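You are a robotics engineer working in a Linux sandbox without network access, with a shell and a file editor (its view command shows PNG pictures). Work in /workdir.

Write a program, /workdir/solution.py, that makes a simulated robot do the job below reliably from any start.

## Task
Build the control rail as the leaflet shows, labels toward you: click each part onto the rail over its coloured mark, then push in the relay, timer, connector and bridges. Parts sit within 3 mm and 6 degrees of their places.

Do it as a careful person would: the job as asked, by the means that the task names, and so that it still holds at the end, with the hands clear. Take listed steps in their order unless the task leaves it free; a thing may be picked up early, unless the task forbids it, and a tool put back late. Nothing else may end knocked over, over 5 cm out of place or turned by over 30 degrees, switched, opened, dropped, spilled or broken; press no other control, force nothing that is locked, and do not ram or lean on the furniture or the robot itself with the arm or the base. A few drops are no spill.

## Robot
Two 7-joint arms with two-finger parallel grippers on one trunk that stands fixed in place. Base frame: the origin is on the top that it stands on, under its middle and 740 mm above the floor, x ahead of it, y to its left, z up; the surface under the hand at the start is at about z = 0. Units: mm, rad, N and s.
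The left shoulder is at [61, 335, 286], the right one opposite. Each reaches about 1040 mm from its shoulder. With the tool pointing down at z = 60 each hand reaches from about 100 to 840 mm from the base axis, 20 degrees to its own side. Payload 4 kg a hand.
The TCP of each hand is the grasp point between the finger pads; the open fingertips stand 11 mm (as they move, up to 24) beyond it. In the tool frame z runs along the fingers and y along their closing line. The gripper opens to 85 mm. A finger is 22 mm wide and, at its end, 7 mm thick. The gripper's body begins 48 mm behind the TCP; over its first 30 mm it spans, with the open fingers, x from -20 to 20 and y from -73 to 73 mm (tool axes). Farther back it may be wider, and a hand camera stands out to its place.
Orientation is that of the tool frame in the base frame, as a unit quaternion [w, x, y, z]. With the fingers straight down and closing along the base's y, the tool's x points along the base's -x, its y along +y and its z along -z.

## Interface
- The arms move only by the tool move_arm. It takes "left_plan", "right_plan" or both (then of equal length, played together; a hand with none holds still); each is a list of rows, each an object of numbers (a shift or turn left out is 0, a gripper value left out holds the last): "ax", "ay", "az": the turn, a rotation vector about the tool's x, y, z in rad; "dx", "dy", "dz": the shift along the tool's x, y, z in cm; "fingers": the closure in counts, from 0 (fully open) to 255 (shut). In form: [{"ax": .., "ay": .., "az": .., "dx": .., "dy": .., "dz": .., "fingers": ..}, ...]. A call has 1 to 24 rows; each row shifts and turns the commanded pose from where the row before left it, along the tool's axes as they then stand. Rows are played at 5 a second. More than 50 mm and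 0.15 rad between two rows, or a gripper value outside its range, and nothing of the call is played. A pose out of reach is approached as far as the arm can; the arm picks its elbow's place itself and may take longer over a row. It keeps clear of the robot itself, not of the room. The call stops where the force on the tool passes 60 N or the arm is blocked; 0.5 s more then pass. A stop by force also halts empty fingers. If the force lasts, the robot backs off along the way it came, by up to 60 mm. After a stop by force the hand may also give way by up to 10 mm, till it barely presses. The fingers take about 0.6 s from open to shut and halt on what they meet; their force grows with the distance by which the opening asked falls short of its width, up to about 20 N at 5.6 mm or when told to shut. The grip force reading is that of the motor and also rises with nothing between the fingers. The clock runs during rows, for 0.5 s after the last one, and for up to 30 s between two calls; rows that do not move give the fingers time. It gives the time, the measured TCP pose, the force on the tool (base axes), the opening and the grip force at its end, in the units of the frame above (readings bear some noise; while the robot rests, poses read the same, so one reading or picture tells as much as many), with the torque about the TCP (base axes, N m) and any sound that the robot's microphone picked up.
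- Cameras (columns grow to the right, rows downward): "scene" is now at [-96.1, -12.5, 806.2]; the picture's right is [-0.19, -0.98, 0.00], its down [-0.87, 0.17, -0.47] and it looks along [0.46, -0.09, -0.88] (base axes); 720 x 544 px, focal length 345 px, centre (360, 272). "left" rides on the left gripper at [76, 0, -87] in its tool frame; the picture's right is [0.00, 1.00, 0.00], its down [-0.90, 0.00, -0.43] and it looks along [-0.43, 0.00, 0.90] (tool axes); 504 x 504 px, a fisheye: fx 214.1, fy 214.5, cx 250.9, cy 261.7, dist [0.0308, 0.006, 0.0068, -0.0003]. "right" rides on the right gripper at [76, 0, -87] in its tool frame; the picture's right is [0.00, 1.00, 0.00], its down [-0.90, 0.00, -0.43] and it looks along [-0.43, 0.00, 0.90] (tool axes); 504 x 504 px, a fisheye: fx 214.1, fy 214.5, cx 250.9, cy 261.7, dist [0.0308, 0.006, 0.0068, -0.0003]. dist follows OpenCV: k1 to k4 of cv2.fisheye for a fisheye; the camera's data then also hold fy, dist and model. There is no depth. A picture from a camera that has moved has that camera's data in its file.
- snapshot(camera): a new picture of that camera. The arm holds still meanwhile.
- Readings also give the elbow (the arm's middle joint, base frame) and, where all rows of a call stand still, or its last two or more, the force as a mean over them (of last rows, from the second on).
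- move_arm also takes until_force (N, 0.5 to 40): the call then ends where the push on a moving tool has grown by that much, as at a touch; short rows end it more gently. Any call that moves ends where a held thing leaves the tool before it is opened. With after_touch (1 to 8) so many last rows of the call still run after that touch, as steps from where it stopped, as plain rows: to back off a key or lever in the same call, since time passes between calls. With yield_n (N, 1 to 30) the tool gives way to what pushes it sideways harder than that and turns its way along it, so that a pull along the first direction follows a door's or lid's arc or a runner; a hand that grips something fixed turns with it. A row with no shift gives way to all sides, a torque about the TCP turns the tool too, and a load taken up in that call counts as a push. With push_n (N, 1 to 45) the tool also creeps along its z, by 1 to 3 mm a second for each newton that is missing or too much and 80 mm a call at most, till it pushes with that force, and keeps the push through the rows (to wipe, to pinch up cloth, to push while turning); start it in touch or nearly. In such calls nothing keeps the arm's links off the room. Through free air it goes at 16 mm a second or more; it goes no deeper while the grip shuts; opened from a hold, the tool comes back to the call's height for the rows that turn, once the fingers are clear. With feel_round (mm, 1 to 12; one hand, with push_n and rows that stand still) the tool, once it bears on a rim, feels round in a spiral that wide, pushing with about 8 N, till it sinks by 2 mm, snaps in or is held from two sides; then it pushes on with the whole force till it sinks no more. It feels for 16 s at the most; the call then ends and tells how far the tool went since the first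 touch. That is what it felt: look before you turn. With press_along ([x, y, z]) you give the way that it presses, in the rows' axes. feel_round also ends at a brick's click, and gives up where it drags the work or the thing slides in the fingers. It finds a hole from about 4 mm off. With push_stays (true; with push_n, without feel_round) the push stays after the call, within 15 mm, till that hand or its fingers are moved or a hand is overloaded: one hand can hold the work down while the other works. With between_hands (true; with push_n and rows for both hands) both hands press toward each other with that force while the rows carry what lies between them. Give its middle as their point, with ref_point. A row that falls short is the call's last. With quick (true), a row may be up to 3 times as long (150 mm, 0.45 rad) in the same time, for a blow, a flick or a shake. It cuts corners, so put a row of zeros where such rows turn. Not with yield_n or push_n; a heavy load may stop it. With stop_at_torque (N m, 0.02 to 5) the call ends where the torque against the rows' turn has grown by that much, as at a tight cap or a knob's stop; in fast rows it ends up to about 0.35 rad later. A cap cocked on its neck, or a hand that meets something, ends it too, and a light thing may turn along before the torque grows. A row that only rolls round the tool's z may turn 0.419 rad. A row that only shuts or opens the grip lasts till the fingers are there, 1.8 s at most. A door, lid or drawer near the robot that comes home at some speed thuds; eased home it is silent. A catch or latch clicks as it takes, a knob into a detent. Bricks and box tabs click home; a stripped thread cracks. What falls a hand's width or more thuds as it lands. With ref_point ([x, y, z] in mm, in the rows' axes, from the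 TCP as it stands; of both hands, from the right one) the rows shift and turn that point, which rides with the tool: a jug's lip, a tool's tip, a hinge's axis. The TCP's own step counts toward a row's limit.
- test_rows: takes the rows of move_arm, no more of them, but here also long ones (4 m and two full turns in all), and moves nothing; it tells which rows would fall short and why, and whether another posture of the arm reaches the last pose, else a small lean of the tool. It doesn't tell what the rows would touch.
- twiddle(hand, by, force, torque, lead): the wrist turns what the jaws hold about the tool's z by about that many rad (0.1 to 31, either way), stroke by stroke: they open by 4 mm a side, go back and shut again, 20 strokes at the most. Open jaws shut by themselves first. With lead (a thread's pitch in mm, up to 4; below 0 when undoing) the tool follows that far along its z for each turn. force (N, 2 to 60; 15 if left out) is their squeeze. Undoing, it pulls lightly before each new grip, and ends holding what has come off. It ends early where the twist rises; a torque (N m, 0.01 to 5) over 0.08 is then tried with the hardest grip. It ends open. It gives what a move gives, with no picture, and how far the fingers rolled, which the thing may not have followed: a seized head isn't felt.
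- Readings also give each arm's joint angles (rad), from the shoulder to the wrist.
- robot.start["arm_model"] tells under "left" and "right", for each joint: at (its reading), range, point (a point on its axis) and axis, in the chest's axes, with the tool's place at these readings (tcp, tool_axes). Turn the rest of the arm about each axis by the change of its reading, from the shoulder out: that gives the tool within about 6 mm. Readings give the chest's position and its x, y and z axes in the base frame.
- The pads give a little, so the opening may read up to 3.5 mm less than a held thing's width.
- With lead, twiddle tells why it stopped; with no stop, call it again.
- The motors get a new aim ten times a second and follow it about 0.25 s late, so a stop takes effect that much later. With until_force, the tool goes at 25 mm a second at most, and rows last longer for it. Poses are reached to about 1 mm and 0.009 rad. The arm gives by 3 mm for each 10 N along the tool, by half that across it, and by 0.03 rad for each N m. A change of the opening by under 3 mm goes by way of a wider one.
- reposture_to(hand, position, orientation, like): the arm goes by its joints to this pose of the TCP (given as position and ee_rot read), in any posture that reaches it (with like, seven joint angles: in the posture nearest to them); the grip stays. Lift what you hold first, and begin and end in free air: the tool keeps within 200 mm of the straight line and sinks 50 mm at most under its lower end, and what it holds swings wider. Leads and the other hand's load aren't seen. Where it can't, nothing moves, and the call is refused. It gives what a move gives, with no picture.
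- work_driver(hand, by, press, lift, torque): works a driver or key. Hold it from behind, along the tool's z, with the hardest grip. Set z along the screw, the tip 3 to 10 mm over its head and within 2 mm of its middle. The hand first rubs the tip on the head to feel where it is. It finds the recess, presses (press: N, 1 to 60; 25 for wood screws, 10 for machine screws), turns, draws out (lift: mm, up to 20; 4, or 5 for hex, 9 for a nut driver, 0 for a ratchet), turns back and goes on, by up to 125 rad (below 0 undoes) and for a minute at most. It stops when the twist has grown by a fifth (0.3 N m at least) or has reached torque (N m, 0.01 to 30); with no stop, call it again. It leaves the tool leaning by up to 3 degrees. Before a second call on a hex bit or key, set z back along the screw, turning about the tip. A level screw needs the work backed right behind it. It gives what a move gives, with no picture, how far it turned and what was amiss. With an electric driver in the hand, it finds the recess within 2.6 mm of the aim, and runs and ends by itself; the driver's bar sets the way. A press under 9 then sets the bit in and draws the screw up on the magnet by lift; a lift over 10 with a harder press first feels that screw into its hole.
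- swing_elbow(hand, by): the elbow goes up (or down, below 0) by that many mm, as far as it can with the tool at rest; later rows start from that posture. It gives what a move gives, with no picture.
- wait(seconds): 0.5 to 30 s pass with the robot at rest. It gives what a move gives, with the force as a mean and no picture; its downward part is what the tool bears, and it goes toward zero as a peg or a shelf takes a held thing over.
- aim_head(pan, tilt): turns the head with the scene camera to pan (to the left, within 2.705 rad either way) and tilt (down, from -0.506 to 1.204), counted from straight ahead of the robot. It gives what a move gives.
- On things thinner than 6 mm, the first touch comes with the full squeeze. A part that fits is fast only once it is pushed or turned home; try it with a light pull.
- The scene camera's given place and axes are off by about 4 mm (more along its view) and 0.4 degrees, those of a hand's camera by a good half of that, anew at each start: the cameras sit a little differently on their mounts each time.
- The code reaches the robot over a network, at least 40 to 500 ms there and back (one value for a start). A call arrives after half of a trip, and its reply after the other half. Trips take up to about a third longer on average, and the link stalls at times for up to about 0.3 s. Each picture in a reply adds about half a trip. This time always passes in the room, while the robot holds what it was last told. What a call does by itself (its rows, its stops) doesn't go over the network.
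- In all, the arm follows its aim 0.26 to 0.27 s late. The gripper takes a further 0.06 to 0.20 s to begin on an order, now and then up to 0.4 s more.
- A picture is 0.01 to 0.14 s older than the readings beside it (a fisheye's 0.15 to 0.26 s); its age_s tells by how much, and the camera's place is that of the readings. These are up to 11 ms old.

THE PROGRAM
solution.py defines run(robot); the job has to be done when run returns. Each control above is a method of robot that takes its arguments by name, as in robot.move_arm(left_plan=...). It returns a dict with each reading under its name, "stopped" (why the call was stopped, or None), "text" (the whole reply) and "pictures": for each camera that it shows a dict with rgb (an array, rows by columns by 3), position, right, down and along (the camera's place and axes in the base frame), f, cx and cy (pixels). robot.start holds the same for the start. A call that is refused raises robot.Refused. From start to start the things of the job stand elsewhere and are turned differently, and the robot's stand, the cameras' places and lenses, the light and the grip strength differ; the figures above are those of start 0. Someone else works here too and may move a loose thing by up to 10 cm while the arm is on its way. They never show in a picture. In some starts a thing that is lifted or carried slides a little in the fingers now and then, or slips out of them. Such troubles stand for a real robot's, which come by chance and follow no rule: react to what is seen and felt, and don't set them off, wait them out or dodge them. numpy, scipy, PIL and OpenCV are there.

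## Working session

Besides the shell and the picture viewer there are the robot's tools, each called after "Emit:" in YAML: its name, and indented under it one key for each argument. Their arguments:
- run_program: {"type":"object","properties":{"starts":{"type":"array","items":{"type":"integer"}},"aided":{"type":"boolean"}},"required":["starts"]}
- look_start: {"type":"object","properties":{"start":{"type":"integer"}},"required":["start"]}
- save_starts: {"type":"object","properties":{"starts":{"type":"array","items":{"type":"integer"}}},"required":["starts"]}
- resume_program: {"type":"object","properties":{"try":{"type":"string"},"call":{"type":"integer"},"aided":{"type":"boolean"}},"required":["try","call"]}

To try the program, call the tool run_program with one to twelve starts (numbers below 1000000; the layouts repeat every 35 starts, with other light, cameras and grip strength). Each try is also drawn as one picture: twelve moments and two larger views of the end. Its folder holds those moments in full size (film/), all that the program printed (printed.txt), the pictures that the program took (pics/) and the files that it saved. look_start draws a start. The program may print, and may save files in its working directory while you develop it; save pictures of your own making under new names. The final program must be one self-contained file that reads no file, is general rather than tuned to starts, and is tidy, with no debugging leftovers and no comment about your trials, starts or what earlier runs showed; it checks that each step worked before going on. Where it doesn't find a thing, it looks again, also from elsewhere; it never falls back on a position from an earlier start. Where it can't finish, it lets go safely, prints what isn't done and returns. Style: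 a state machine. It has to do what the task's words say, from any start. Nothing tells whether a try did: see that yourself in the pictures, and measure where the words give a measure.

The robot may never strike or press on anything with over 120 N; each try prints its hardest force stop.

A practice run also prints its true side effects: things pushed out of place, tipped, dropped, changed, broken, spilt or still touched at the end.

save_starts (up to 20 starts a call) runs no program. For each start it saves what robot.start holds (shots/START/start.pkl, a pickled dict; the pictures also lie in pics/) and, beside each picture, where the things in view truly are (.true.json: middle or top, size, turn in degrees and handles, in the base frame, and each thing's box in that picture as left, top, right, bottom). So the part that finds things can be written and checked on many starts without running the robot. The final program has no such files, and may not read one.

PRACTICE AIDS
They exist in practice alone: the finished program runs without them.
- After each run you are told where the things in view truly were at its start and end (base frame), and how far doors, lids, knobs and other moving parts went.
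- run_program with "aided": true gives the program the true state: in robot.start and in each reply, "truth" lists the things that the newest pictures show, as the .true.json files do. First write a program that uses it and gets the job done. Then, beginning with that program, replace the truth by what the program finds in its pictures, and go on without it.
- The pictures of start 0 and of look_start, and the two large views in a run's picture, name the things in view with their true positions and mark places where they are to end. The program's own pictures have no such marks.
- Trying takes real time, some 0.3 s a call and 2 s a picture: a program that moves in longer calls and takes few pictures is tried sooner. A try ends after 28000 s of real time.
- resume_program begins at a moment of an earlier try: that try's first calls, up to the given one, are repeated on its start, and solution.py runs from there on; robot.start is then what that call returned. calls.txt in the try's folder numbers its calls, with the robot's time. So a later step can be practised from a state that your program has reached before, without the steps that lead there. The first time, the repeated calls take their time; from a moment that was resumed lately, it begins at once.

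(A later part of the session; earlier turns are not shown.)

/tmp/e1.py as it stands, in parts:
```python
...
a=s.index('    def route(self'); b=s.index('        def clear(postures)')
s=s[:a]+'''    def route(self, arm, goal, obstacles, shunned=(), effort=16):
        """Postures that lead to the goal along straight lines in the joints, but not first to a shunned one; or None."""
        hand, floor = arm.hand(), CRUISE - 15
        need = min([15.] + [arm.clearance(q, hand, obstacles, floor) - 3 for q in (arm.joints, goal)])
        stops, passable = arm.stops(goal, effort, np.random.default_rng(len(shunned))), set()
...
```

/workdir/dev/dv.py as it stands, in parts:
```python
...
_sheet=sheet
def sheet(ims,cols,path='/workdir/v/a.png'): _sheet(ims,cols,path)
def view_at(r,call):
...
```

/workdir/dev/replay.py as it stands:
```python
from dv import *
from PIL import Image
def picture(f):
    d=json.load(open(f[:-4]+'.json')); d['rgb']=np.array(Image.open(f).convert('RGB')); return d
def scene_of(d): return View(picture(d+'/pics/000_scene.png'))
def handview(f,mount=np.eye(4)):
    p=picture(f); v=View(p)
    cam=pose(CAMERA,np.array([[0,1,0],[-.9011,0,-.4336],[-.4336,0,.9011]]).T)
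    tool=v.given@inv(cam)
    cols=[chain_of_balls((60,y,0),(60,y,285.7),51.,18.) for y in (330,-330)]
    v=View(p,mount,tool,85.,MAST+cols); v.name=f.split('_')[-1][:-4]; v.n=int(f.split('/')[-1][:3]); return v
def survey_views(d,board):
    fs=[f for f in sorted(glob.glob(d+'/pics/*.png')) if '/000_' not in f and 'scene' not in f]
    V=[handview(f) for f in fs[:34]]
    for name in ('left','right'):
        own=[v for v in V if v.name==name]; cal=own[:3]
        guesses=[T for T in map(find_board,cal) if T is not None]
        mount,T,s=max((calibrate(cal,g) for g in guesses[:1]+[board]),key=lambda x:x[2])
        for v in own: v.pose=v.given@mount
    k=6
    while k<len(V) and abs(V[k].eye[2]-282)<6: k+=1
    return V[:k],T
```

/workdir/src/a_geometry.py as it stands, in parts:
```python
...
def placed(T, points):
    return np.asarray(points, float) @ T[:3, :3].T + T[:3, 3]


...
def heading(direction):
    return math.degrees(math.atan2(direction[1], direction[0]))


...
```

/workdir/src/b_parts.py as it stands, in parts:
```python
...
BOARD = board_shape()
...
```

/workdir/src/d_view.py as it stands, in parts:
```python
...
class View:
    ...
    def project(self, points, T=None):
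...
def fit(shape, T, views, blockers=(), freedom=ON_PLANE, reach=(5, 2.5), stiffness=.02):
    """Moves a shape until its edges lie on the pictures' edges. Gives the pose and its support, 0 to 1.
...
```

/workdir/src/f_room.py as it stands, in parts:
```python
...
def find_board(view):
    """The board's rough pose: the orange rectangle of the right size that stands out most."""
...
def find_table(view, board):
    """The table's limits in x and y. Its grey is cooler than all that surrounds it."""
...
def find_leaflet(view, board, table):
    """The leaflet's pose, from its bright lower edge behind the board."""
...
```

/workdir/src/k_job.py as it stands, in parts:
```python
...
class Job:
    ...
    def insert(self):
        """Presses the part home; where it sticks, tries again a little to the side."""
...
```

View /workdir/runs/026_start1055/film.png

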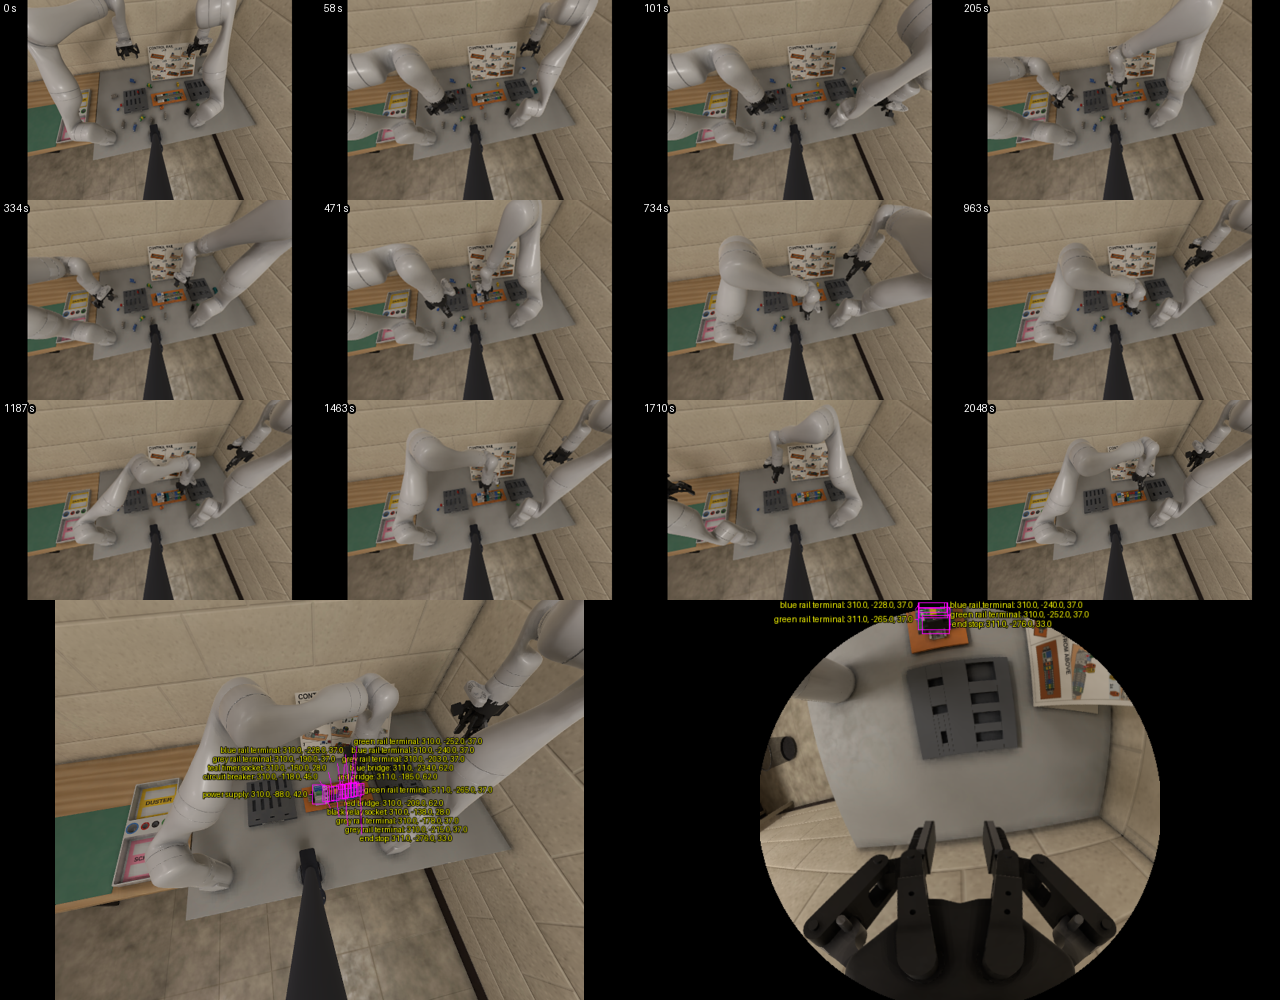

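```bash
cd /workdir; cp -r src bak_src_0345; ls shots | wc -l; ls shots | tr '\n' ' '; echo; cat > /tmp/t3.py <<'E'
import sys; sys.path.insert(0,'/workdir/dev')
from replay import *
ds=sorted(glob.glob('/workdir/runs/0[12][0-9]_start*'))+sorted(glob.glob('/workdir/shots/*'))
rows={}
for d in ds:
    if not os.path.exists(d+'/pics/000_scene.png'): continue
    s=int(d.split('start')[-1].split('/')[-1])
    if s in rows: continue
    v=scene_of(d); b=find_board(v)
    if b is None: print(d,'no board'); continue
    b,_=fit(BOARD,b,[v]); t=find_table(v,b); l=find_leaflet(v,b,t)
    rows[s]=np.r_[b[:2,3],t[0]-b[0,3],t[1]-b[1,3],l[:2,3]-b[:2,3],heading(l[:3,0])]
A=np.array(list(rows.values())); print(len(A)); print('median',np.median(A,0)); print('min',A.min(0)); print('max',A.max(0))
for m in range(35):
    R={s:r for s,r in rows.items() if s%35==m}; med=np.median(list(R.values()),0)
    for s,r in R.items():
        if abs(r-med)[2:8].max()>25 or abs(r-med)[8]>3 or abs(r-np.median(A,0))[[4,5]].max()>60: print(s,m,len(R),r.round(),'med',med.round()[2:])
E
OMP_NUM_THREADS=1 timeout 570 python /tmp/t3.py
```

```text
35
0 1 10 11 12 13 14 15 16 17 18 19 2 20 21 22 23 24 25 26 27 28 29 3 30 31 32 33 34 4 5 6 7 8 9 
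102
median [ 310.38  -74.71 -370.58  428.89 -615.    618.    196.4     0.    -89.5 ]
min [ 205.86 -181.15 -376.88  420.49 -630.    609.    166.99 -128.    -95.  ]
max [ 321.35  175.22 -364.33  439.12 -606.    630.    216.27  110.    -85.  ]
1056 6 5 [ 311. -174. -371.  427. -618.  615.  184.   52.  -87.] med [-370.  431. -615.  621.  187.    4.  -88.]
```

```bash
cd /workdir; cat > /tmp/t4.py <<'E'
import sys; sys.path.insert(0,'/workdir/dev')
from replay import *
ds=sorted(glob.glob('/workdir/runs/0[12][0-9]_start*'))+sorted(glob.glob('/workdir/shots/*'))
rows={}
for d in ds:
    if not os.path.exists(d+'/pics/000_scene.png'): continue
    s=int(d.split('start')[-1].split('/')[-1])
    if s in rows: continue
    v=scene_of(d); b=find_board(v); b,_=fit(BOARD,b,[v]); t=find_table(v,b); l=find_leaflet(v,b,t)
    rows[s]=(v,b,t,l)
for m in range(35):
    print(m,[(s,int(l[0,3]-b[0,3]),int(l[1,3]-b[1,3])) for s,(v,b,t,l) in rows.items() if s%35==m])
order=sorted(rows,key=lambda s:-abs(rows[s][3][1,3]-rows[s][1][1,3])); seen=set(); ims=[]
for s in [1056]+order:
    if s%35 in seen: continue
    seen.add(s%35); v,b,t,l=rows[s]; im=v.rgb.copy()
    P=v.project(placed(l,np.array([(-221,0,0),(221,0,0),(221,0,305),(-221,0,305.)]))).round().astype(np.int32)
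    cv2.polylines(im,[P],True,(255,0,255),1); cv2.putText(im,str(s),(160,30),0,.8,(255,255,0),2); ims.append(im[:380,140:620,::-1])
    if len(ims)==8: break
cv2.imwrite('/workdir/v/a.png',np.vstack([np.hstack(ims[:4]),np.hstack(ims[4:])]))
E
OMP_NUM_THREADS=1 timeout 570 python /tmp/t4.py
```

```text
0 [(0, 213, 11), (1015, 213, 9)]
1 [(1, 178, -45), (36, 181, -42), (1016, 178, -46), (1051, 181, -49)]
2 [(2, 214, 54), (37, 211, 59), (1017, 213, 55), (1052, 211, 57)]
3 [(3, 184, 12), (38, 184, 4), (1018, 178, 13), (1053, 184, 18)]
4 [(4, 201, -40), (39, 199, -32), (1019, 199, -37), (1054, 199, -39)]
5 [(5, 197, -86), (1020, 200, -85), (1055, 197, -89)]
6 [(6, 186, 3), (41, 183, 5), (76, 187, 0), (1021, 187, -2), (1056, 184, 51)]
7 [(7, 204, -127), (42, 201, -128), (1022, 201, -125)]
8 [(8, 198, 52), (43, 195, 50), (1023, 196, 56)]
9 [(9, 198, 12), (44, 198, 13), (1024, 195, 9), (1059, 201, 8)]
10 [(10, 181, 4), (1025, 175, 9), (1060, 175, 6)]
11 [(11, 198, -6), (1026, 198, -4)]
12 [(12, 213, -61), (47, 209, -53), (1027, 212, -58)]
13 [(13, 180, 9), (48, 177, 9), (1028, 177, 13)]
14 [(14, 196, -3), (49, 193, 0), (1029, 195, 3)]
15 [(15, 180, -7), (1030, 180, -8)]
16 [(16, 196, -22), (51, 196, -20), (1031, 196, -22)]
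17 [(17, 197, 52), (1032, 196, 49)]
18 [(18, 211, -75), (53, 210, -72), (1033, 214, -72)]
19 [(19, 178, 2), (54, 178, -3), (89, 178, -2), (1034, 178, 0)]
20 [(20, 213, 11), (1035, 213, 5)]
21 [(21, 169, -54), (1036, 166, -56)]
22 [(22, 192, -29), (57, 196, -34), (1037, 193, -35)]
23 [(23, 176, -15), (1038, 173, -18)]
24 [(24, 201, -6), (1039, 198, -1)]
25 [(25, 198, 41), (1040, 198, 39)]
26 [(26, 213, -59), (61, 211, -59), (1041, 216, -65)]
27 [(27, 192, 32), (1042, 191, 22)]
28 [(63, 195, -2), (98, 195, -9), (1043, 195, -5), (28, 195, -10)]
29 [(64, 205, 109), (1044, 208, 103), (29, 205, 110)]
30 [(30, 187, 0), (1045, 183, -6)]
31 [(31, 201, 74), (1046, 201, 72)]
32 [(67, 209, 37), (1047, 208, 41), (32, 203, 35)]
33 [(68, 205, 11), (1048, 205, 11), (33, 205, 13)]
34 [(69, 187, 6), (1049, 190, 4), (34, 187, 4)]
```

View /workdir/v/a.png

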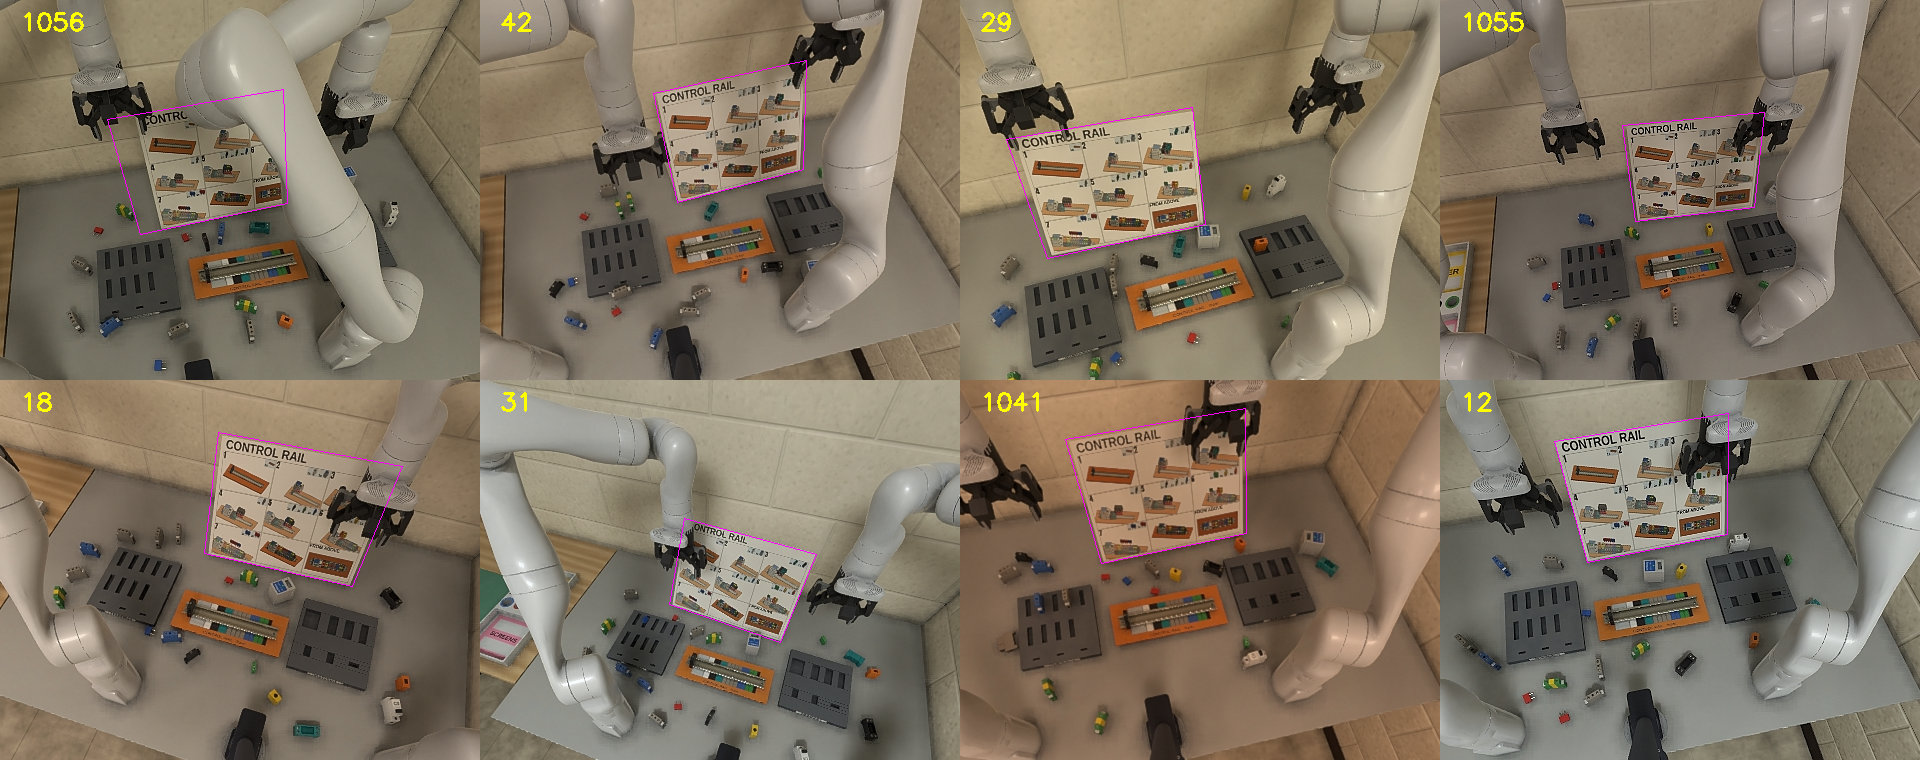

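```bash
cd /workdir; cat src/h_motion.py; sed -n 1,40p src/a_geometry.py; grep -n -A32 "^class Balls" src/a_geometry.py; awk 'NR<=125{printf "%s:%s:%s ", $1,$2,substr($4,1,2)}' runs/026_start1056/calls.txt
```

```text
# -------------------------------------------------------------------------------------- motion

UPPER_ARM, FOREARM, HAND = 420.8, 314.4, 309.5
CRUISE = 99.    # the height at which the lowest point of a hand or its load travels
STIFFNESS = np.array([6.7, 6.7, 2.3])    # of an upright tool, in N for each mm
FOLDS = [(.45, 1.55), (.05, 1.95), (-.2, 1.8), (-.45, 1.9)]    # of shoulder and elbow, to pass things by
WRIST_TO_TOOL = np.diag([-1., -1., 1.])


class Setback(Exception):
    """A step did not go as planned."""


class Refusal(Setback):
    """The robot would not carry out a call."""


def chain_of_balls(a, b, radius, step=25.):
    return Balls(np.linspace(a, b, 1 + math.ceil(np.linalg.norm(np.subtract(b, a)) / step)), radius)


MAST = [Thing(Shape([box((-130, 80), 58, 40, 112)], step=0)),
        Balls([(0, 0, z) for z in (0, 15, 30)], 53.), chain_of_balls((-15, 0, 110), (-150, 0, 760), 32.),
        Balls([(-115, 0, 810)], 95.)]
BEHIND_MAST = Thing(Shape([box((-900, -100), 30, 0, 1200)], step=0))    # no arm is to reach round the mast


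def gap_to(centres, radii, obstacles, enough):
    """Least distance between a set of spheres and the obstacles, capped at enough."""
    middle = (centres.min(0) + centres.max(0)) / 2
    extent = (length(centres - middle) + radii).max()
    least = enough
    for obstacle in obstacles:
        if obstacle.distance(middle[None])[0] - extent < least:
            least = min(least, float((obstacle.distance(centres) - radii).min()))
    return least


def zyz(M):
    return np.stack([np.arctan2(M[:, 1, 2], M[:, 0, 2]), np.arccos(np.clip(M[:, 2, 2], -1, 1)),
                     np.arctan2(M[:, 2, 1], -M[:, 2, 0])], 1)


class Arm:
    """One arm's readings, kinematics and body."""

    def __init__(self, rig, name):
        self.rig, self.name = rig, name
        left = name == 'left'
        self.shoulder = np.array([60., 330. if left else -330., 285.7])
        self.signs = np.array([-1, 1, 1, 1, 1, 1, 1] if left else [1, 1, -1, 1, -1, 1, -1])
        self.limits = np.array(rig.robot.start['arm_model'][name]['range'])
        self.column = chain_of_balls(self.shoulder * (1, 1, 0), self.shoulder, 51., 18.)
        self.mount = np.eye(4)    # how the camera sits off its given place
        self.load = None          # the held part, with its pose in the tool frame
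        self.seen = None          # the same part as the hand's camera first showed it
        self.width = 0.           # its width between the pads

    def read(self, key):
        return np.array(self.rig.reading[f'{self.name}_{key}'], float)

    @property
    def tool(self):
        return pose(self.read('position'), Rotation.from_quat(np.roll(self.read('ee_rot'), -1)).as_matrix())

    @property
    def joints(self):
        return self.read('joint angles')

    @property
    def gap(self):
        return float(np.clip(self.read('finger_gap'), 0, 85))

    @property
    def held(self):
        """The held part in the base frame."""
        return Part(self.load.kind, self.tool @ self.load.pose)

    def links(self, joints):
        """Elbows, wrists and tool poses for rows of joint angles."""
        a = np.degrees(np.atleast_2d(joints) * self.signs).T
        upper = rot('z', a[0]) @ rot('y', a[1]) @ rot('z', a[2])
        fore = upper @ rot('y', a[3])
        T = np.tile(np.eye(4), (len(upper), 1, 1))
        T[:, :3, :3] = fore @ rot('z', a[4]) @ rot('y', a[5]) @ rot('z', a[6]) @ WRIST_TO_TOOL
        elbow = self.shoulder + UPPER_ARM * upper[:, :, 2]
        wrist = elbow + FOREARM * fore[:, :, 2]
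        T[:, :3, 3] = wrist + HAND * T[:, :3, 2]
        return elbow, wrist, T

    def postures(self, T):
        """All joint angles that put the tool at T, and how awkward each of them is."""
        wrist = T[:3, 3] - HAND * T[:3, 2]
        span = float(length(wrist - self.shoulder))
        if not 240 < span < 722:
            return np.zeros((0, 7)), np.zeros(0)
        axis = (wrist - self.shoulder) / span
        along = (UPPER_ARM ** 2 - FOREARM ** 2 + span ** 2) / (2 * span)
        top = unit(UP - axis * axis[2])
        swing = np.radians(np.arange(-72., 73, 4) + 1e-3)[:, None]
        elbow = self.shoulder + along * axis + math.sqrt(UPPER_ARM ** 2 - along ** 2) * (
            top * np.cos(swing) + np.cross(axis, top) * np.sin(swing))
        upper, fore = unit(elbow - self.shoulder), unit(wrist - elbow)
        hinge = unit(np.cross(upper, fore))
        first = zyz(np.stack([np.cross(hinge, upper), hinge, upper], 2))
        last = zyz(np.stack([np.cross(hinge, fore), hinge, fore], 1) @ T[:3, :3] @ WRIST_TO_TOOL)
        bend = np.arccos((upper * fore).sum(1))[:, None]
        both = [[angles, angles * (1, -1, 1) + (np.pi, 0, np.pi)] for angles in (first, last)]
        q = np.concatenate([np.hstack([a, bend, b]) for a, b in itertools.product(*both)]) * self.signs
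        q = (q + np.pi) % (2 * np.pi) - np.pi
        room = np.minimum(q - self.limits[:, 0], self.limits[:, 1] - q).min(1)
        cost = (np.tile(abs(swing[:, 0]), 4) + .5 * abs(q[:, 2]) + .25 * q[:, 4] ** 2 + 5 * np.maximum(0, .35 - room)
                + 3 * np.maximum(0, .35 - abs(q[:, 5])) + .8 * (q[:, 5] < 0) + np.maximum(0, abs(q[:, 0]) - 1.8))
        keep = room > .07
        return q[keep], cost[keep]

    def follow(self, joints, T):
        """The posture that reaches a near pose T from the given one, or None."""
        q, _ = self.postures(T)
        change = abs(q - joints).max(1, initial=0)
        return q[change.argmin()] if len(q) and change.min() < .9 else None

    def limb(self, joints):
        """Spheres round the links down to the gripper, for rows of joint angles."""
        elbow, wrist, T = self.links(joints)
        chains = [np.linspace(self.shoulder + 0 * elbow, elbow, 10)[1:], np.linspace(elbow, wrist, 9)[1:],
                  np.linspace(wrist, T[:, :3, 3] - 150 * T[:, :3, 2], 6)[1:]]
        return np.concatenate(chains).transpose(1, 0, 2), np.repeat([56., 52., 47.], [9, 8, 5]), T

    def body(self, joints=None):
        """The whole arm above its column, roughly, as an obstacle."""
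        centres, radii, T = self.limb(self.joints if joints is None else joints)
        hand = placed(T[0], [(0, 35, -55), (0, -35, -55), (0, 0, -5), (0, 0, -105), (68, 0, -110), (55, 0, -155)])
        return Balls(np.concatenate([centres[0], hand]), np.r_[radii, 44, 44, 54, 48, 32, 48])

    def hand(self):
        return hand_balls(self.gap, self.load)

    def stops(self, goal, effort, random):
        """The present posture, the goal, and postures by which a route between them may lead."""
        start, hand = self.joints, self.hand()
        line, lift = np.linspace(start, goal, 5), np.array([0, -1, 0, -1 / 3, 0, 1, 0])
        stops = [q + share * lift for q in line for share in (.06, .15, .3)]
        stops += [np.array([q[0], q2, 0, q4, 0, np.pi - q2 - q4, q[6]]) for q in line for q2, q4 in FOLDS]
        stops += list(start + random.random((effort, 1)) * (goal - start) + random.normal(.2 * lift, .35, (effort, 7)))
        for q, T in list(zip(stops, self.links(stops)[2]))[2::2] if self.load else ():
            stops += [self.follow(q, raised(T, CRUISE + 25 - hand.bottom(T)))]
        stops = np.clip([q for q in stops if q is not None], self.limits[:, 0] + .1, self.limits[:, 1] - .1)
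        return np.array([start, goal, *stops])

    def peril(self, stops):
        """For the way between each two postures, how badly a load would fall: from high up or beside the trunk."""
        ways = np.linspace(stops[:, None], stops, 4)
        x, _, z = self.links(ways.reshape(-1, 7))[2][:, :3, 3].T
        return (np.maximum(z - 160, 0) / 40 + np.maximum(140 - x, 0) / 50).reshape(ways.shape[:3]).mean(0)

    def clearance(self, joints, hand, obstacles, floor=None, enough=40.):
        """Least distance from the obstacles, and from the level floor, over rows of joint angles."""
        limbs, radii, tools = self.limb(joints)
        hands = hand.centres @ tools[:, :3, :3].transpose(0, 2, 1) + tools[:, None, :3, 3]
        least = enough if floor is None else min(enough, float((hands[..., 2] - hand.radii).min() - floor))
        least = gap_to(limbs.reshape(-1, 3), np.tile(radii, len(limbs)), obstacles, least)
        least = gap_to(limbs[:, -7:].reshape(-1, 3), np.tile(radii[-7:], len(limbs)), [self.column], least)
        for i in range(0, len(hands), 4):
            some = hands[i:i + 4]
            least = gap_to(some.reshape(-1, 3), np.tile(hand.radii, len(some)), [self.column] + obstacles, least)
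        return least


def way_out(T):
    """The most upward direction in the plane of the pads."""
    return unit(UP - T[:3, 1] * T[2, 1])


def sweep(a, b):
    return np.linspace(a, b, 2 + int(abs(b - a).max() / .07))


class Rig:
    """The robot's two arms, moved clear of each other and of the room."""

    def __init__(self, robot):
        self.robot, self.reading = robot, robot.start
        self.arms = [Arm(self, 'left'), Arm(self, 'right')]
        self.room = []                # walls and other tall things
        self.snaps = self.pops = 0    # how often a latch was heard to take, and to let go

    def other(self, arm):
        return self.arms[arm is self.arms[0]]

    def fixtures(self, arm):
        return self.room + MAST + [BEHIND_MAST, self.other(arm).column]

    def call(self, control, **arguments):
        try:
            self.reading = getattr(self.robot, control)(**arguments)
        except self.robot.Refused as refusal:
            raise Refusal(f'{control} was refused: {refusal}')
        heard = ' '.join(line for line in self.reading['text'].splitlines() if line.startswith('heard'))
        self.snaps += heard.count('snap') + heard.count('click')
        self.pops += heard.count('pop')
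        return self.reading

    def look(self, arm):
        picture = self.robot.snapshot(camera=arm.name)['pictures'][arm.name]
        bodies = MAST + [a.column for a in self.arms] + [self.other(arm).body()]
        return View(picture, arm.mount, arm.tool, arm.gap, bodies)

    def best_posture(self, arm, T, hand, margin=10.):
        """A good posture for the pose T that is clear of the fixtures, and its cost; or None."""
        q, cost = arm.postures(T)
        fixtures = self.fixtures(arm)
        if not len(q) or gap_to(placed(T, hand.centres), hand.radii, fixtures + [arm.column], margin) < margin:
            return None
        change = abs(q - arm.joints)
        cost = cost + .12 * change.max(1) + .6 * change[:, 2:6].max(1) * bool(arm.load)
        for i in np.argsort(cost)[[0, *range(1, min(len(q), 36), 3)]]:
            centres, radii, _ = arm.limb(q[i])
            if gap_to(centres[0], radii, fixtures, margin + 8) >= margin + 8:
                return q[i], cost[i]
        return None

    def route(self, arm, goal, obstacles, shunned=(), effort=16):
        """Postures that lead to the goal by straight lines in the joints, not first to a shunned one; or None."""
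        hand, floor = arm.hand(), CRUISE - 15
        need = min([15.] + [arm.clearance(q, hand, obstacles, floor) - 3 for q in (arm.joints, goal)])
        stops, passable = arm.stops(goal, effort, np.random.default_rng(len(shunned))), set()

        def clear(postures):
            return arm.clearance(postures, hand, obstacles, floor, need) >= need

        cost = (abs(stops[:, None] - stops).max(2) + .5) * (1 + arm.peril(stops) if arm.load else 1)
        for q in shunned:
            cost[0, abs(stops - q).max(1) < .2] = np.inf
        while True:
            before, way = dijkstra(cost, indices=0, return_predecessors=True)[1], [1]
            if before[1] < 0:
                return None
            while way[0]:
                way.insert(0, before[way[0]])
            for a, b in set(zip(way, way[1:])) - passable:
                path = sweep(stops[a], stops[b])
                if not clear(stops[b]):
                    cost[:, b] = np.inf
                elif not (clear(path[::4]) and clear(path)):
                    cost[a, b] = cost[b, a] = np.inf
                else:
                    passable.add((a, b))
                    continue
                break
            else:
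                return list(stops[way])

    def make_way(self, arm, postures):
        """Folds the other arm away if it stands near any of these postures."""
        other = self.other(arm)

        def distance(joints):
            return gap_to(*swept, [other.body(joints)], 200.)

        bodies = [arm.body(q) for q in postures]
        swept = np.concatenate([b.centres for b in bodies]), np.concatenate([b.radii for b in bodies])
        if distance(other.joints) > 45:
            return
        roll, turn = other.joints[6], other.joints[0]
        parks = [np.array([q1, q2, 0, q4, 0, np.pi - q2 - q4, roll])
                 for q1 in np.arange(-2.8, 2.9, .4) for q2, q4 in ((-.2, 2.05), (.15, 1.75))]
        obstacles = self.fixtures(other)
        parks = [q for q in parks if other.clearance(q, other.hand(), obstacles) > 20]
        parks.sort(key=lambda q: 2 * abs(q[0] - turn) + abs(q[0]) + 5 * (q[0] > 1.3) - min(distance(q), 130) / 12)
        for park in parks[:8]:
            if distance(park) > 20 and self.go(other, park, obstacles + [arm.body()]):
                return

    def swing(self, arm, a, b, T=None):
        """Moves an arm from one posture to another, in pieces that are straight enough for the robot."""
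        path = arm.links(sweep(a, b))[2][:, :3, 3]
        stray = length(path - np.linspace(path[0], path[-1], len(path))).max()
        sag = min(path[0, 2], path[-1, 2]) - path[:, 2].min()
        pieces = 1 + int(math.sqrt(max(stray / 130, sag / 25)))
        for i, q in enumerate(np.linspace(a, b, pieces + 1)[1:], 1):
            target = T if T is not None and i == pieces else arm.links(q)[2][0]
            reply = self.call('reposture_to', hand=arm.name, position=target[:3, 3].tolist(), like=q.tolist(),
                              orientation=np.roll(Rotation.from_matrix(target[:3, :3]).as_quat(), 1).tolist())
            if reply['stopped']:
                raise Setback(f'the {arm.name} arm was stopped: {reply["stopped"]}')

    def go(self, arm, goal, obstacles, T=None):
        """Takes an arm to a posture, by another route where the robot refuses one. Tells whether it got there."""
        shunned = []
        while len(shunned) < 5:
            way = self.route(arm, goal, obstacles, shunned) or self.route(arm, goal, obstacles, shunned, 120)
            if not way:
                break
            try:
                for a, b in zip(way, way[1:]):
                    self.swing(arm, a, b, T if b is way[-1] else None)
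                return True
            except Refusal:
                shunned.append(b)
        return False

    def travel(self, arm, T, joints=None, beside=False):
        """Takes the tool to T through free air. With beside, the other arm stays where it is."""
        if joints is None:
            found = self.best_posture(arm, T, arm.hand())
            if not found:
                raise Setback(f'the {arm.name} arm cannot reach {T[:3, 3].round()}')
            joints = found[0]
        fixtures = self.fixtures(arm)
        if not beside:
            way = self.route(arm, joints, fixtures) or [arm.joints, joints]
            self.make_way(arm, [q for a, b in zip(way, way[1:]) for q in sweep(a, b)[::2]] + [joints])
        if not self.go(arm, joints, fixtures + [self.other(arm).body()], T):
            raise Setback(f'the {arm.name} arm finds no way to {T[:3, 3].round()}')

    def shift(self, arm, move, turn=np.zeros(3), step=30., rest=0, gap=None, **options):
        """Moves the tool in a straight line by a shift and a rotation vector (rad), both in base axes."""
        R = arm.tool[:3, :3]
        n = max(1, math.ceil(length(np.asarray(move, float)) / step), math.ceil(length(turn) / .12))
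        twist = R.T @ turn / n
        rows = []
        for _ in range(n):
            rows.append(dict(zip(('dx', 'dy', 'dz', 'ax', 'ay', 'az'), np.r_[R.T @ move / n / 10, twist].tolist())))
            R = R @ Rotation.from_rotvec(twist).as_matrix()
        if gap is not None:
            rows[0]['fingers'] = closure(gap)
        rows += [{'dz': 0.}] * rest
        for i in range(0, len(rows), 24):
            reply = self.call('move_arm', **{f'{arm.name}_plan': rows[i:i + 24]}, **options)
            if reply['stopped']:
                break
        return reply

    def glide(self, arm, T, **options):
        """Moves the tool in a straight line to T."""
        reply = self.shift(arm, *offset(arm.tool, T), **options)
        if reply['stopped'] or length((T - arm.tool)[:3, 3]) > 8:
            cause = reply['stopped'] or 'it fell short'
            raise Setback(f'the {arm.name} hand did not get to {T[:3, 3].round()}: {cause}')

    def creep(self, arm, T, stride, **options):
        """Glides to T in several calls, each of which makes up for the error of the one before."""
        back = (arm.tool - T)[:3, 3]
        for share in np.linspace(1, 0, 1 + math.ceil(length(back) / stride))[1:]:
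            self.glide(arm, pose(back * share) @ T, **options)

    def settle(self, arm, T, tolerance):
        """Corrects the tool's pose in small steps."""
        for gain in (.75, .55, .45):
            move, turn = offset(arm.tool, T)
            if length(move) < tolerance and length(turn) < .015 * tolerance:
                break
            self.shift(arm, gain * move, gain * turn)

    def withdraw(self, arm):
        """Takes a hand up to where it can travel."""
        for step, most in ((7, 22), (20, 150), (20, 150)):
            lack, way = CRUISE - arm.hand().bottom(arm.tool), way_out(arm.tool)
            if lack > 4:
                reply = self.shift(arm, way * min(lack / way[2], most), step=step, rest=most > 22)
                if reply['stopped']:
                    raise Setback(f'the {arm.name} hand was stopped on its way up: {reply["stopped"]}')

    def grip(self, arm, gap):
        return self.call('move_arm', **{f'{arm.name}_plan': [{'fingers': closure(gap)}]})

    def rest(self, arm):
        """Lets the arm come to rest, as it has to for a picture."""
        return self.shift(arm, np.zeros(3))
"""Builds the control rail: finds the parts, clicks them onto the rail and plugs in the rest.

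Lengths are in mm and angles in degrees, but for the joints (rad). A pose is a 4 x 4 matrix.
A part's own frame has its origin under its middle, x along the rail, y to its back and z up.
"""
import contextlib
import itertools
import math
from collections import Counter, namedtuple

import cv2
import numpy as np
from scipy.sparse.csgraph import dijkstra
from scipy.spatial.transform import Rotation

cv2.setNumThreads(1)
inv = np.linalg.inv
UP = np.array([0., 0., 1.])


# ------------------------------------------------------------------------------------ geometry

def rot(axis, degrees):
    """Rotation matrices about the axis 'x', 'y' or 'z', for one angle or an array of them."""
    angle = np.radians(degrees)
    k = 'xyz'.index(axis)
    i, j = (k + 1) % 3, (k + 2) % 3
    R = np.zeros(np.shape(angle) + (3, 3))
    R[..., k, k] = 1
    R[..., i, i] = R[..., j, j] = np.cos(angle)
    R[..., j, i] = np.sin(angle)
    R[..., i, j] = -np.sin(angle)
    return R


def pose(position=(0, 0, 0), R=np.eye(3)):
    T = np.eye(4)
    T[:3, :3], T[:3, 3] = R, position
    return T

199:class Balls:
200-    """A body made of spheres."""
201-
202-    def __init__(self, centres, radii):
203-        self.centres = np.asarray(centres, float)
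204-        self.radii = np.broadcast_to(np.asarray(radii, float), self.centres.shape[:-1])
205-
206-    def distance(self, points):
207-        squares = (points ** 2).sum(-1)[..., None] - 2 * points @ self.centres.T + (self.centres ** 2).sum(1)
208-        return (np.sqrt(np.maximum(squares, 0)) - self.radii).min(-1)
209-
210-    def bottom(self, T):
211-        """The height of its lowest point when it is put at a pose."""
212-        return float((placed(T, self.centres)[:, 2] - self.radii).min())
213-
214-    def hides(self, eye, points, margin=4.):
215-        return (sight_distance(self.centres, eye, points) < self.radii + margin).any(1)
216-
217-
218-def sight_distance(centres, eye, points):
219-    """How near each line from a point to the eye comes to each centre."""
220-    rays, to = points - eye, centres - eye
221-    dots, squares = rays @ to.T, (rays ** 2).sum(1)[:, None] + 1e-9
222-    t = np.clip(dots / squares, 0, 1)
223-    return np.sqrt(np.maximum((to ** 2).sum(1) - 2 * t * dots + t * t * squares, 0))
1:5.4:re 2:8.5:re 3:9.3:mo 4:9.4:sn 5:14.9:re 6:15.7:mo 7:15.7:sn 8:21.3:re 9:22.1:mo 10:22.1:sn 11:28.0:re 12:32.1:re 13:36.3:re 14:37.1:mo 15:37.1:sn 16:42.9:re 17:43.6:mo 18:43.7:sn 19:49.5:re 20:50.2:mo 21:50.3:sn 22:55.7:re 23:56.4:mo 24:56.5:sn 25:59.5:re 26:61.3:re 27:62.1:mo 28:62.1:sn 29:68.2:re 30:69.0:mo 31:69.1:sn 32:70.7:re 33:71.5:mo 34:71.5:sn 35:73.4:re 36:74.2:mo 37:74.3:sn 38:76.0:re 39:76.8:mo 40:76.9:sn 41:79.5:re 42:80.2:mo 43:80.3:sn 44:85.4:re 45:86.1:mo 46:86.2:sn 47:92.6:re 48:93.3:mo 49:93.4:sn 50:96.3:re 51:97.0:mo 52:97.1:sn 53:99.5:re 54:100.2:mo 55:100.3:sn 56:106.7:re 57:107.5:mo 58:107.5:sn 59:109.2:re 60:110.0:mo 61:110.0:sn 62:111.4:re 63:112.2:mo 64:112.2:sn 65:115.0:re 66:115.7:mo 67:115.8:sn 68:122.2:re 69:122.9:mo 70:123.0:sn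 71:156.7:re 72:157.4:mo 73:157.5:sn 74:166.1:re 75:166.9:mo 76:166.9:sn 77:168.3:re 78:169.1:mo 79:169.1:sn 80:170.7:re 81:171.4:mo 82:171.5:sn 83:177.3:re 84:178.1:mo 85:178.2:sn 86:180.1:mo 87:181.6:mo 88:183.2:mo 89:184.0:mo 90:185.6:mo 91:185.7:sn 92:187.1:mo 93:188.7:mo 94:192.2:re 95:193.8:re 96:194.5:mo 97:194.6:sn 98:196.2:mo 99:197.7:mo 100:199.1:mo 101:199.9:mo 102:199.9:sn 103:200.8:mo 104:202.2:mo 105:203.3:mo 106:204.5:mo 107:205.7:mo 108:206.8:mo 109:208.0:mo 110:209.2:mo 111:210.3:mo 112:211.5:mo 113:212.7:mo 114:213.4:mo 115:214.4:mo 116:215.8:mo 117:216.9:mo 118:217.9:mo 119:218.1:sn 120:224.7:re 121:225.5:mo 122:225.5:sn 123:226.9:mo 124:228.3:mo 125:229.7:mo 
```

Emit:
save_starts:
  starts: [1056,1091,1126,1161,1196,1231,1266,1301,1090,1125,1092,1127,1093,1128,1095,1130,1096,1131,1107,1108]

```text
shots/1056: start.pkl, pics/000_scene.true.json, pics/000_right.true.json, pics/000_left.true.json
shots/1091: start.pkl, pics/000_scene.true.json, pics/000_right.true.json, pics/000_left.true.json
shots/1126: start.pkl, pics/000_scene.true.json, pics/000_right.true.json, pics/000_left.true.json
shots/1161: start.pkl, pics/000_scene.true.json, pics/000_right.true.json, pics/000_left.true.json
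shots/1196: start.pkl, pics/000_scene.true.json, pics/000_right.true.json, pics/000_left.true.json
shots/1231: start.pkl, pics/000_scene.true.json, pics/000_right.true.json, pics/000_left.true.json
shots/1266: start.pkl, pics/000_scene.true.json, pics/000_right.true.json, pics/000_left.true.json
shots/1301: start.pkl, pics/000_scene.true.json, pics/000_right.true.json, pics/000_left.true.json
shots/1090: start.pkl, pics/000_scene.true.json, pics/000_right.true.json, pics/000_left.true.json
shots/1125: start.pkl, pics/000_scene.true.json, pics/000_right.true.json, pics/000_left.true.json
shots/1092: start.pkl, pics/000_scene.true.json, pics/000_right.true.json, pics/000_left.true.json
shots/1127: start.pkl, pics/000_scene.true.json, pics/000_right.true.json, pics/000_left.true.json
shots/1093: start.pkl, pics/000_scene.true.json, pics/000_right.true.json, pics/000_left.true.json
shots/1128: start.pkl, pics/000_scene.true.json, pics/000_right.true.json, pics/000_left.true.json
shots/1095: start.pkl, pics/000_scene.true.json, pics/000_right.true.json, pics/000_left.true.json
shots/1130: start.pkl, pics/000_scene.true.json, pics/000_right.true.json, pics/000_left.true.json
shots/1096: start.pkl, pics/000_scene.true.json, pics/000_right.true.json, pics/000_left.true.json
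shots/1131: start.pkl, pics/000_scene.true.json, pics/000_right.true.json, pics/000_left.true.json
shots/1107: start.pkl, pics/000_scene.true.json, pics/000_right.true.json, pics/000_left.true.json
shots/1108: start.pkl, pics/000_scene.true.json, pics/000_right.true.json, pics/000_left.true.json
```

```bash
cd /workdir; cat > solution.py <<'E'
def run(robot):
    r = robot.start
    print(r.get('stopped'), r['right_position'], r['left_position'], r['right_force'])
E
```

```text
(no output)
```

Emit:
resume_program:
  try: "026_start1056"
  call: 159

```text
start 1056: the program ran to its end; ended at 272 s after 0 calls; force stops 0; side effects: none; picture: runs/028_start1056/film.png
truly, at the start (base frame, mm): red bridge middle [446.0, -31.0, 5.0], turned -166.0 degrees; red bridge middle [515.0, 216.0, 5.0], turned 62.0 degrees; blue bridge middle [105.0, 86.0, 5.0], turned 169.0 degrees; power supply middle [539.0, -523.0, 28.0], turned -175.0 degrees; circuit breaker middle [391.0, -607.0, 32.0], turned 74.0 degrees; black relay socket middle [159.0, -410.0, 14.0], turned 5.0 degrees; teal timer socket middle [428.0, -236.0, 14.0], turned -15.0 degrees; grey rail terminal middle [139.0, -136.0, 23.0], turned 87.0 degrees; grey rail terminal middle [249.0, 274.0, 23.0], turned -68.0 degrees; grey rail terminal middle [174.0, 32.0, 23.0], turned -165.0 degrees; grey rail terminal middle [398.0, 258.0, 23.0], turned -38.0 degrees; blue rail terminal middle [429.0, -126.0, 23.0], turned -111.0 degrees; blue rail terminal middle [217.0, 191.0, 23.0], turned 29.0 degrees; green rail terminal middle [556.0, 133.0, 23.0], turned -40.0 degrees; green rail terminal middle [200.0, -141.0, 23.0], turned 153.0 degrees; end stop middle [412.0, -78.0, 19.0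], turned 96.0 degrees
truly, at the end (base frame, mm): red bridge middle [446.0, -31.0, 5.0], turned -166.0 degrees; red bridge middle [515.0, 216.0, 5.0], turned 62.0 degrees; blue bridge middle [105.0, 86.0, 5.0], turned 169.0 degrees; power supply middle [310.0, -88.0, 42.0], turned -90.0 degrees; circuit breaker middle [310.0, -118.0, 45.0], turned -90.0 degrees; black relay socket middle [159.0, -410.0, 14.0], turned 5.0 degrees; teal timer socket middle [428.0, -236.0, 14.0], turned -15.0 degrees; grey rail terminal middle [139.0, -136.0, 23.0], turned 87.0 degrees; grey rail terminal middle [249.0, 274.0, 23.0], turned -68.0 degrees; grey rail terminal middle [174.0, 32.0, 23.0], turned -165.0 degrees; grey rail terminal middle [398.0, 258.0, 23.0], turned -38.0 degrees; blue rail terminal middle [429.0, -126.0, 23.0], turned -111.0 degrees; blue rail terminal middle [217.0, 191.0, 23.0], turned 29.0 degrees; green rail terminal middle [556.0, 133.0, 23.0], turned -40.0 degrees; green rail terminal middle [200.0, -141.0, 23.0], turned 153.0 degrees; end stop middle [412.0, -78.0, 19.0], turned 96.0 degrees
None [164.5, -410.6, 113.8] [210.7, 156.0, 194.8] [0.2, 0.4, -0.2]
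```

Emit:
resume_program:
  try: "026_start1056"
  call: 227

```text
start 1056: the program ran to its end; ended at 370 s after 0 calls; force stops 1, the hardest at 60 N; side effects: none; picture: runs/029_start1056/film.png
truly, at the start (base frame, mm): red bridge middle [446.0, -31.0, 5.0], turned -166.0 degrees; red bridge middle [515.0, 216.0, 5.0], turned 62.0 degrees; blue bridge middle [105.0, 86.0, 5.0], turned 169.0 degrees; power supply middle [539.0, -523.0, 28.0], turned -175.0 degrees; circuit breaker middle [391.0, -607.0, 32.0], turned 74.0 degrees; black relay socket middle [159.0, -410.0, 14.0], turned 5.0 degrees; teal timer socket middle [428.0, -236.0, 14.0], turned -15.0 degrees; grey rail terminal middle [139.0, -136.0, 23.0], turned 87.0 degrees; grey rail terminal middle [249.0, 274.0, 23.0], turned -68.0 degrees; grey rail terminal middle [174.0, 32.0, 23.0], turned -165.0 degrees; grey rail terminal middle [398.0, 258.0, 23.0], turned -38.0 degrees; blue rail terminal middle [429.0, -126.0, 23.0], turned -111.0 degrees; blue rail terminal middle [217.0, 191.0, 23.0], turned 29.0 degrees; green rail terminal middle [556.0, 133.0, 23.0], turned -40.0 degrees; green rail terminal middle [200.0, -141.0, 23.0], turned 153.0 degrees; end stop middle [412.0, -78.0, 19.0], turned 96.0 degrees
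truly, at the end (base frame, mm): red bridge middle [446.0, -31.0, 5.0], turned -166.0 degrees; red bridge middle [515.0, 216.0, 5.0], turned 62.0 degrees; blue bridge middle [105.0, 86.0, 5.0], turned 169.0 degrees; power supply middle [310.0, -88.0, 42.0], turned -90.0 degrees; circuit breaker middle [310.0, -118.0, 45.0], turned -90.0 degrees; black relay socket middle [195.0, -421.0, 14.0], turned 13.0 degrees; teal timer socket middle [428.0, -236.0, 14.0], turned -15.0 degrees; grey rail terminal middle [139.0, -136.0, 23.0], turned 87.0 degrees; grey rail terminal middle [249.0, 274.0, 23.0], turned -68.0 degrees; grey rail terminal middle [174.0, 32.0, 23.0], turned -165.0 degrees; grey rail terminal middle [398.0, 258.0, 23.0], turned -38.0 degrees; blue rail terminal middle [429.0, -126.0, 23.0], turned -111.0 degrees; blue rail terminal middle [217.0, 191.0, 23.0], turned 29.0 degrees; green rail terminal middle [556.0, 133.0, 23.0], turned -40.0 degrees; green rail terminal middle [200.0, -141.0, 23.0], turned 153.0 degrees; end stop middle [412.0, -78.0, 19.0], turned 96.0 degrees
None [378.6, -524.2, 110.0] [210.7, 156.1, 194.8] [0.2, 0.4, -0.2]
```

Emit:
resume_program:
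  try: "026_start1056"
  call: 169

```text
start 1056: the program ran to its end; ended at 291 s after 0 calls; force stops 0; side effects: rail socket black is still touched; picture: runs/030_start1056/film.png
truly, at the start (base frame, mm): red bridge middle [446.0, -31.0, 5.0], turned -166.0 degrees; red bridge middle [515.0, 216.0, 5.0], turned 62.0 degrees; blue bridge middle [105.0, 86.0, 5.0], turned 169.0 degrees; power supply middle [539.0, -523.0, 28.0], turned -175.0 degrees; circuit breaker middle [391.0, -607.0, 32.0], turned 74.0 degrees; black relay socket middle [159.0, -410.0, 14.0], turned 5.0 degrees; teal timer socket middle [428.0, -236.0, 14.0], turned -15.0 degrees; grey rail terminal middle [139.0, -136.0, 23.0], turned 87.0 degrees; grey rail terminal middle [249.0, 274.0, 23.0], turned -68.0 degrees; grey rail terminal middle [174.0, 32.0, 23.0], turned -165.0 degrees; grey rail terminal middle [398.0, 258.0, 23.0], turned -38.0 degrees; blue rail terminal middle [429.0, -126.0, 23.0], turned -111.0 degrees; blue rail terminal middle [217.0, 191.0, 23.0], turned 29.0 degrees; green rail terminal middle [556.0, 133.0, 23.0], turned -40.0 degrees; green rail terminal middle [200.0, -141.0, 23.0], turned 153.0 degrees; end stop middle [412.0, -78.0, 19.0], turned 96.0 degrees
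truly, at the end (base frame, mm): red bridge middle [446.0, -31.0, 5.0], turned -166.0 degrees; red bridge middle [515.0, 216.0, 5.0], turned 62.0 degrees; blue bridge middle [105.0, 86.0, 5.0], turned 169.0 degrees; power supply middle [310.0, -88.0, 42.0], turned -90.0 degrees; circuit breaker middle [310.0, -118.0, 45.0], turned -90.0 degrees; black relay socket middle [365.0, -401.0, 32.0], turned 45.0 degrees; teal timer socket middle [428.0, -236.0, 14.0], turned -15.0 degrees; grey rail terminal middle [139.0, -136.0, 23.0], turned 87.0 degrees; grey rail terminal middle [249.0, 274.0, 23.0], turned -68.0 degrees; grey rail terminal middle [174.0, 32.0, 23.0], turned -165.0 degrees; grey rail terminal middle [398.0, 258.0, 23.0], turned -38.0 degrees; blue rail terminal middle [429.0, -126.0, 23.0], turned -111.0 degrees; blue rail terminal middle [217.0, 191.0, 23.0], turned 29.0 degrees; green rail terminal middle [556.0, 133.0, 23.0], turned -40.0 degrees; green rail terminal middle [200.0, -141.0, 23.0], turned 153.0 degrees; end stop middle [412.0, -78.0, 19.0], turned 96.0 degrees
stopped in row 3 (right hand): the force on the tool changed by as much as was asked; the commanded pose now lies on the row's line, as far along as the tool got [368.4, -397.8, 48.0] [210.8, 156.2, 194.7] [1.2, 0.3, 0.9]
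```

```bash
cd /workdir; ls runs | tail -5; cat runs/029_start1056/calls.txt | sed -n '155,230p' | awk '{printf "%s:%s:%s ", $1,$2,substr($4,1,2)}'; echo; ls runs/029_start1056/pics | tail -5
```

```text
026_start1059
026_start1060
028_start1056
029_start1056
030_start1056
155:266.1:sn 156:270.2:re 157:271.8:re 158:272.6:mo 159:271.5:sn 160:274.6:mo 161:276.1:mo 162:277.7:mo 163:278.5:mo 164:279.2:mo 165:280.9:mo 166:282.3:mo 167:283.9:mo 168:286.7:re 169:290.9:mo 170:292.2:mo 171:293.6:mo 172:295.0:mo 173:296.4:mo 174:297.5:re 175:299.5:re 176:300.2:mo 177:300.3:sn 178:301.7:re 179:302.5:mo 180:302.5:sn 181:305.6:mo 182:306.9:mo 183:308.4:mo 184:309.3:mo 185:310.0:mo 186:310.8:mo 187:311.6:mo 188:312.9:mo 189:312.9:sn 190:314.1:mo 191:315.6:mo 192:318.8:re 193:319.5:mo 194:319.6:sn 195:320.4:mo 196:324.5:re 197:328.5:mo 198:330.9:mo 199:332.2:mo 200:333.6:mo 201:334.9:mo 202:336.3:mo 203:337.2:re 204:337.9:mo 205:338.0:sn 206:341.1:mo 207:342.5:mo 208:343.9:mo 209:344.6:mo 210:345.4:mo 211:346.2:mo 212:346.9:mo 213:350.5:mo 214:350.6:sn 215:351.4:mo 216:353.0:mo 217:354.7:mo 218:356.8:re 219:360.8:mo 220:363.3:mo 221:364.7:mo 222:366.1:mo 223:367.4:mo 224:368.8:mo 225:369.6:re 226:370.4:mo 227:370.4:sn 
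263_right.json
263_right.png
```

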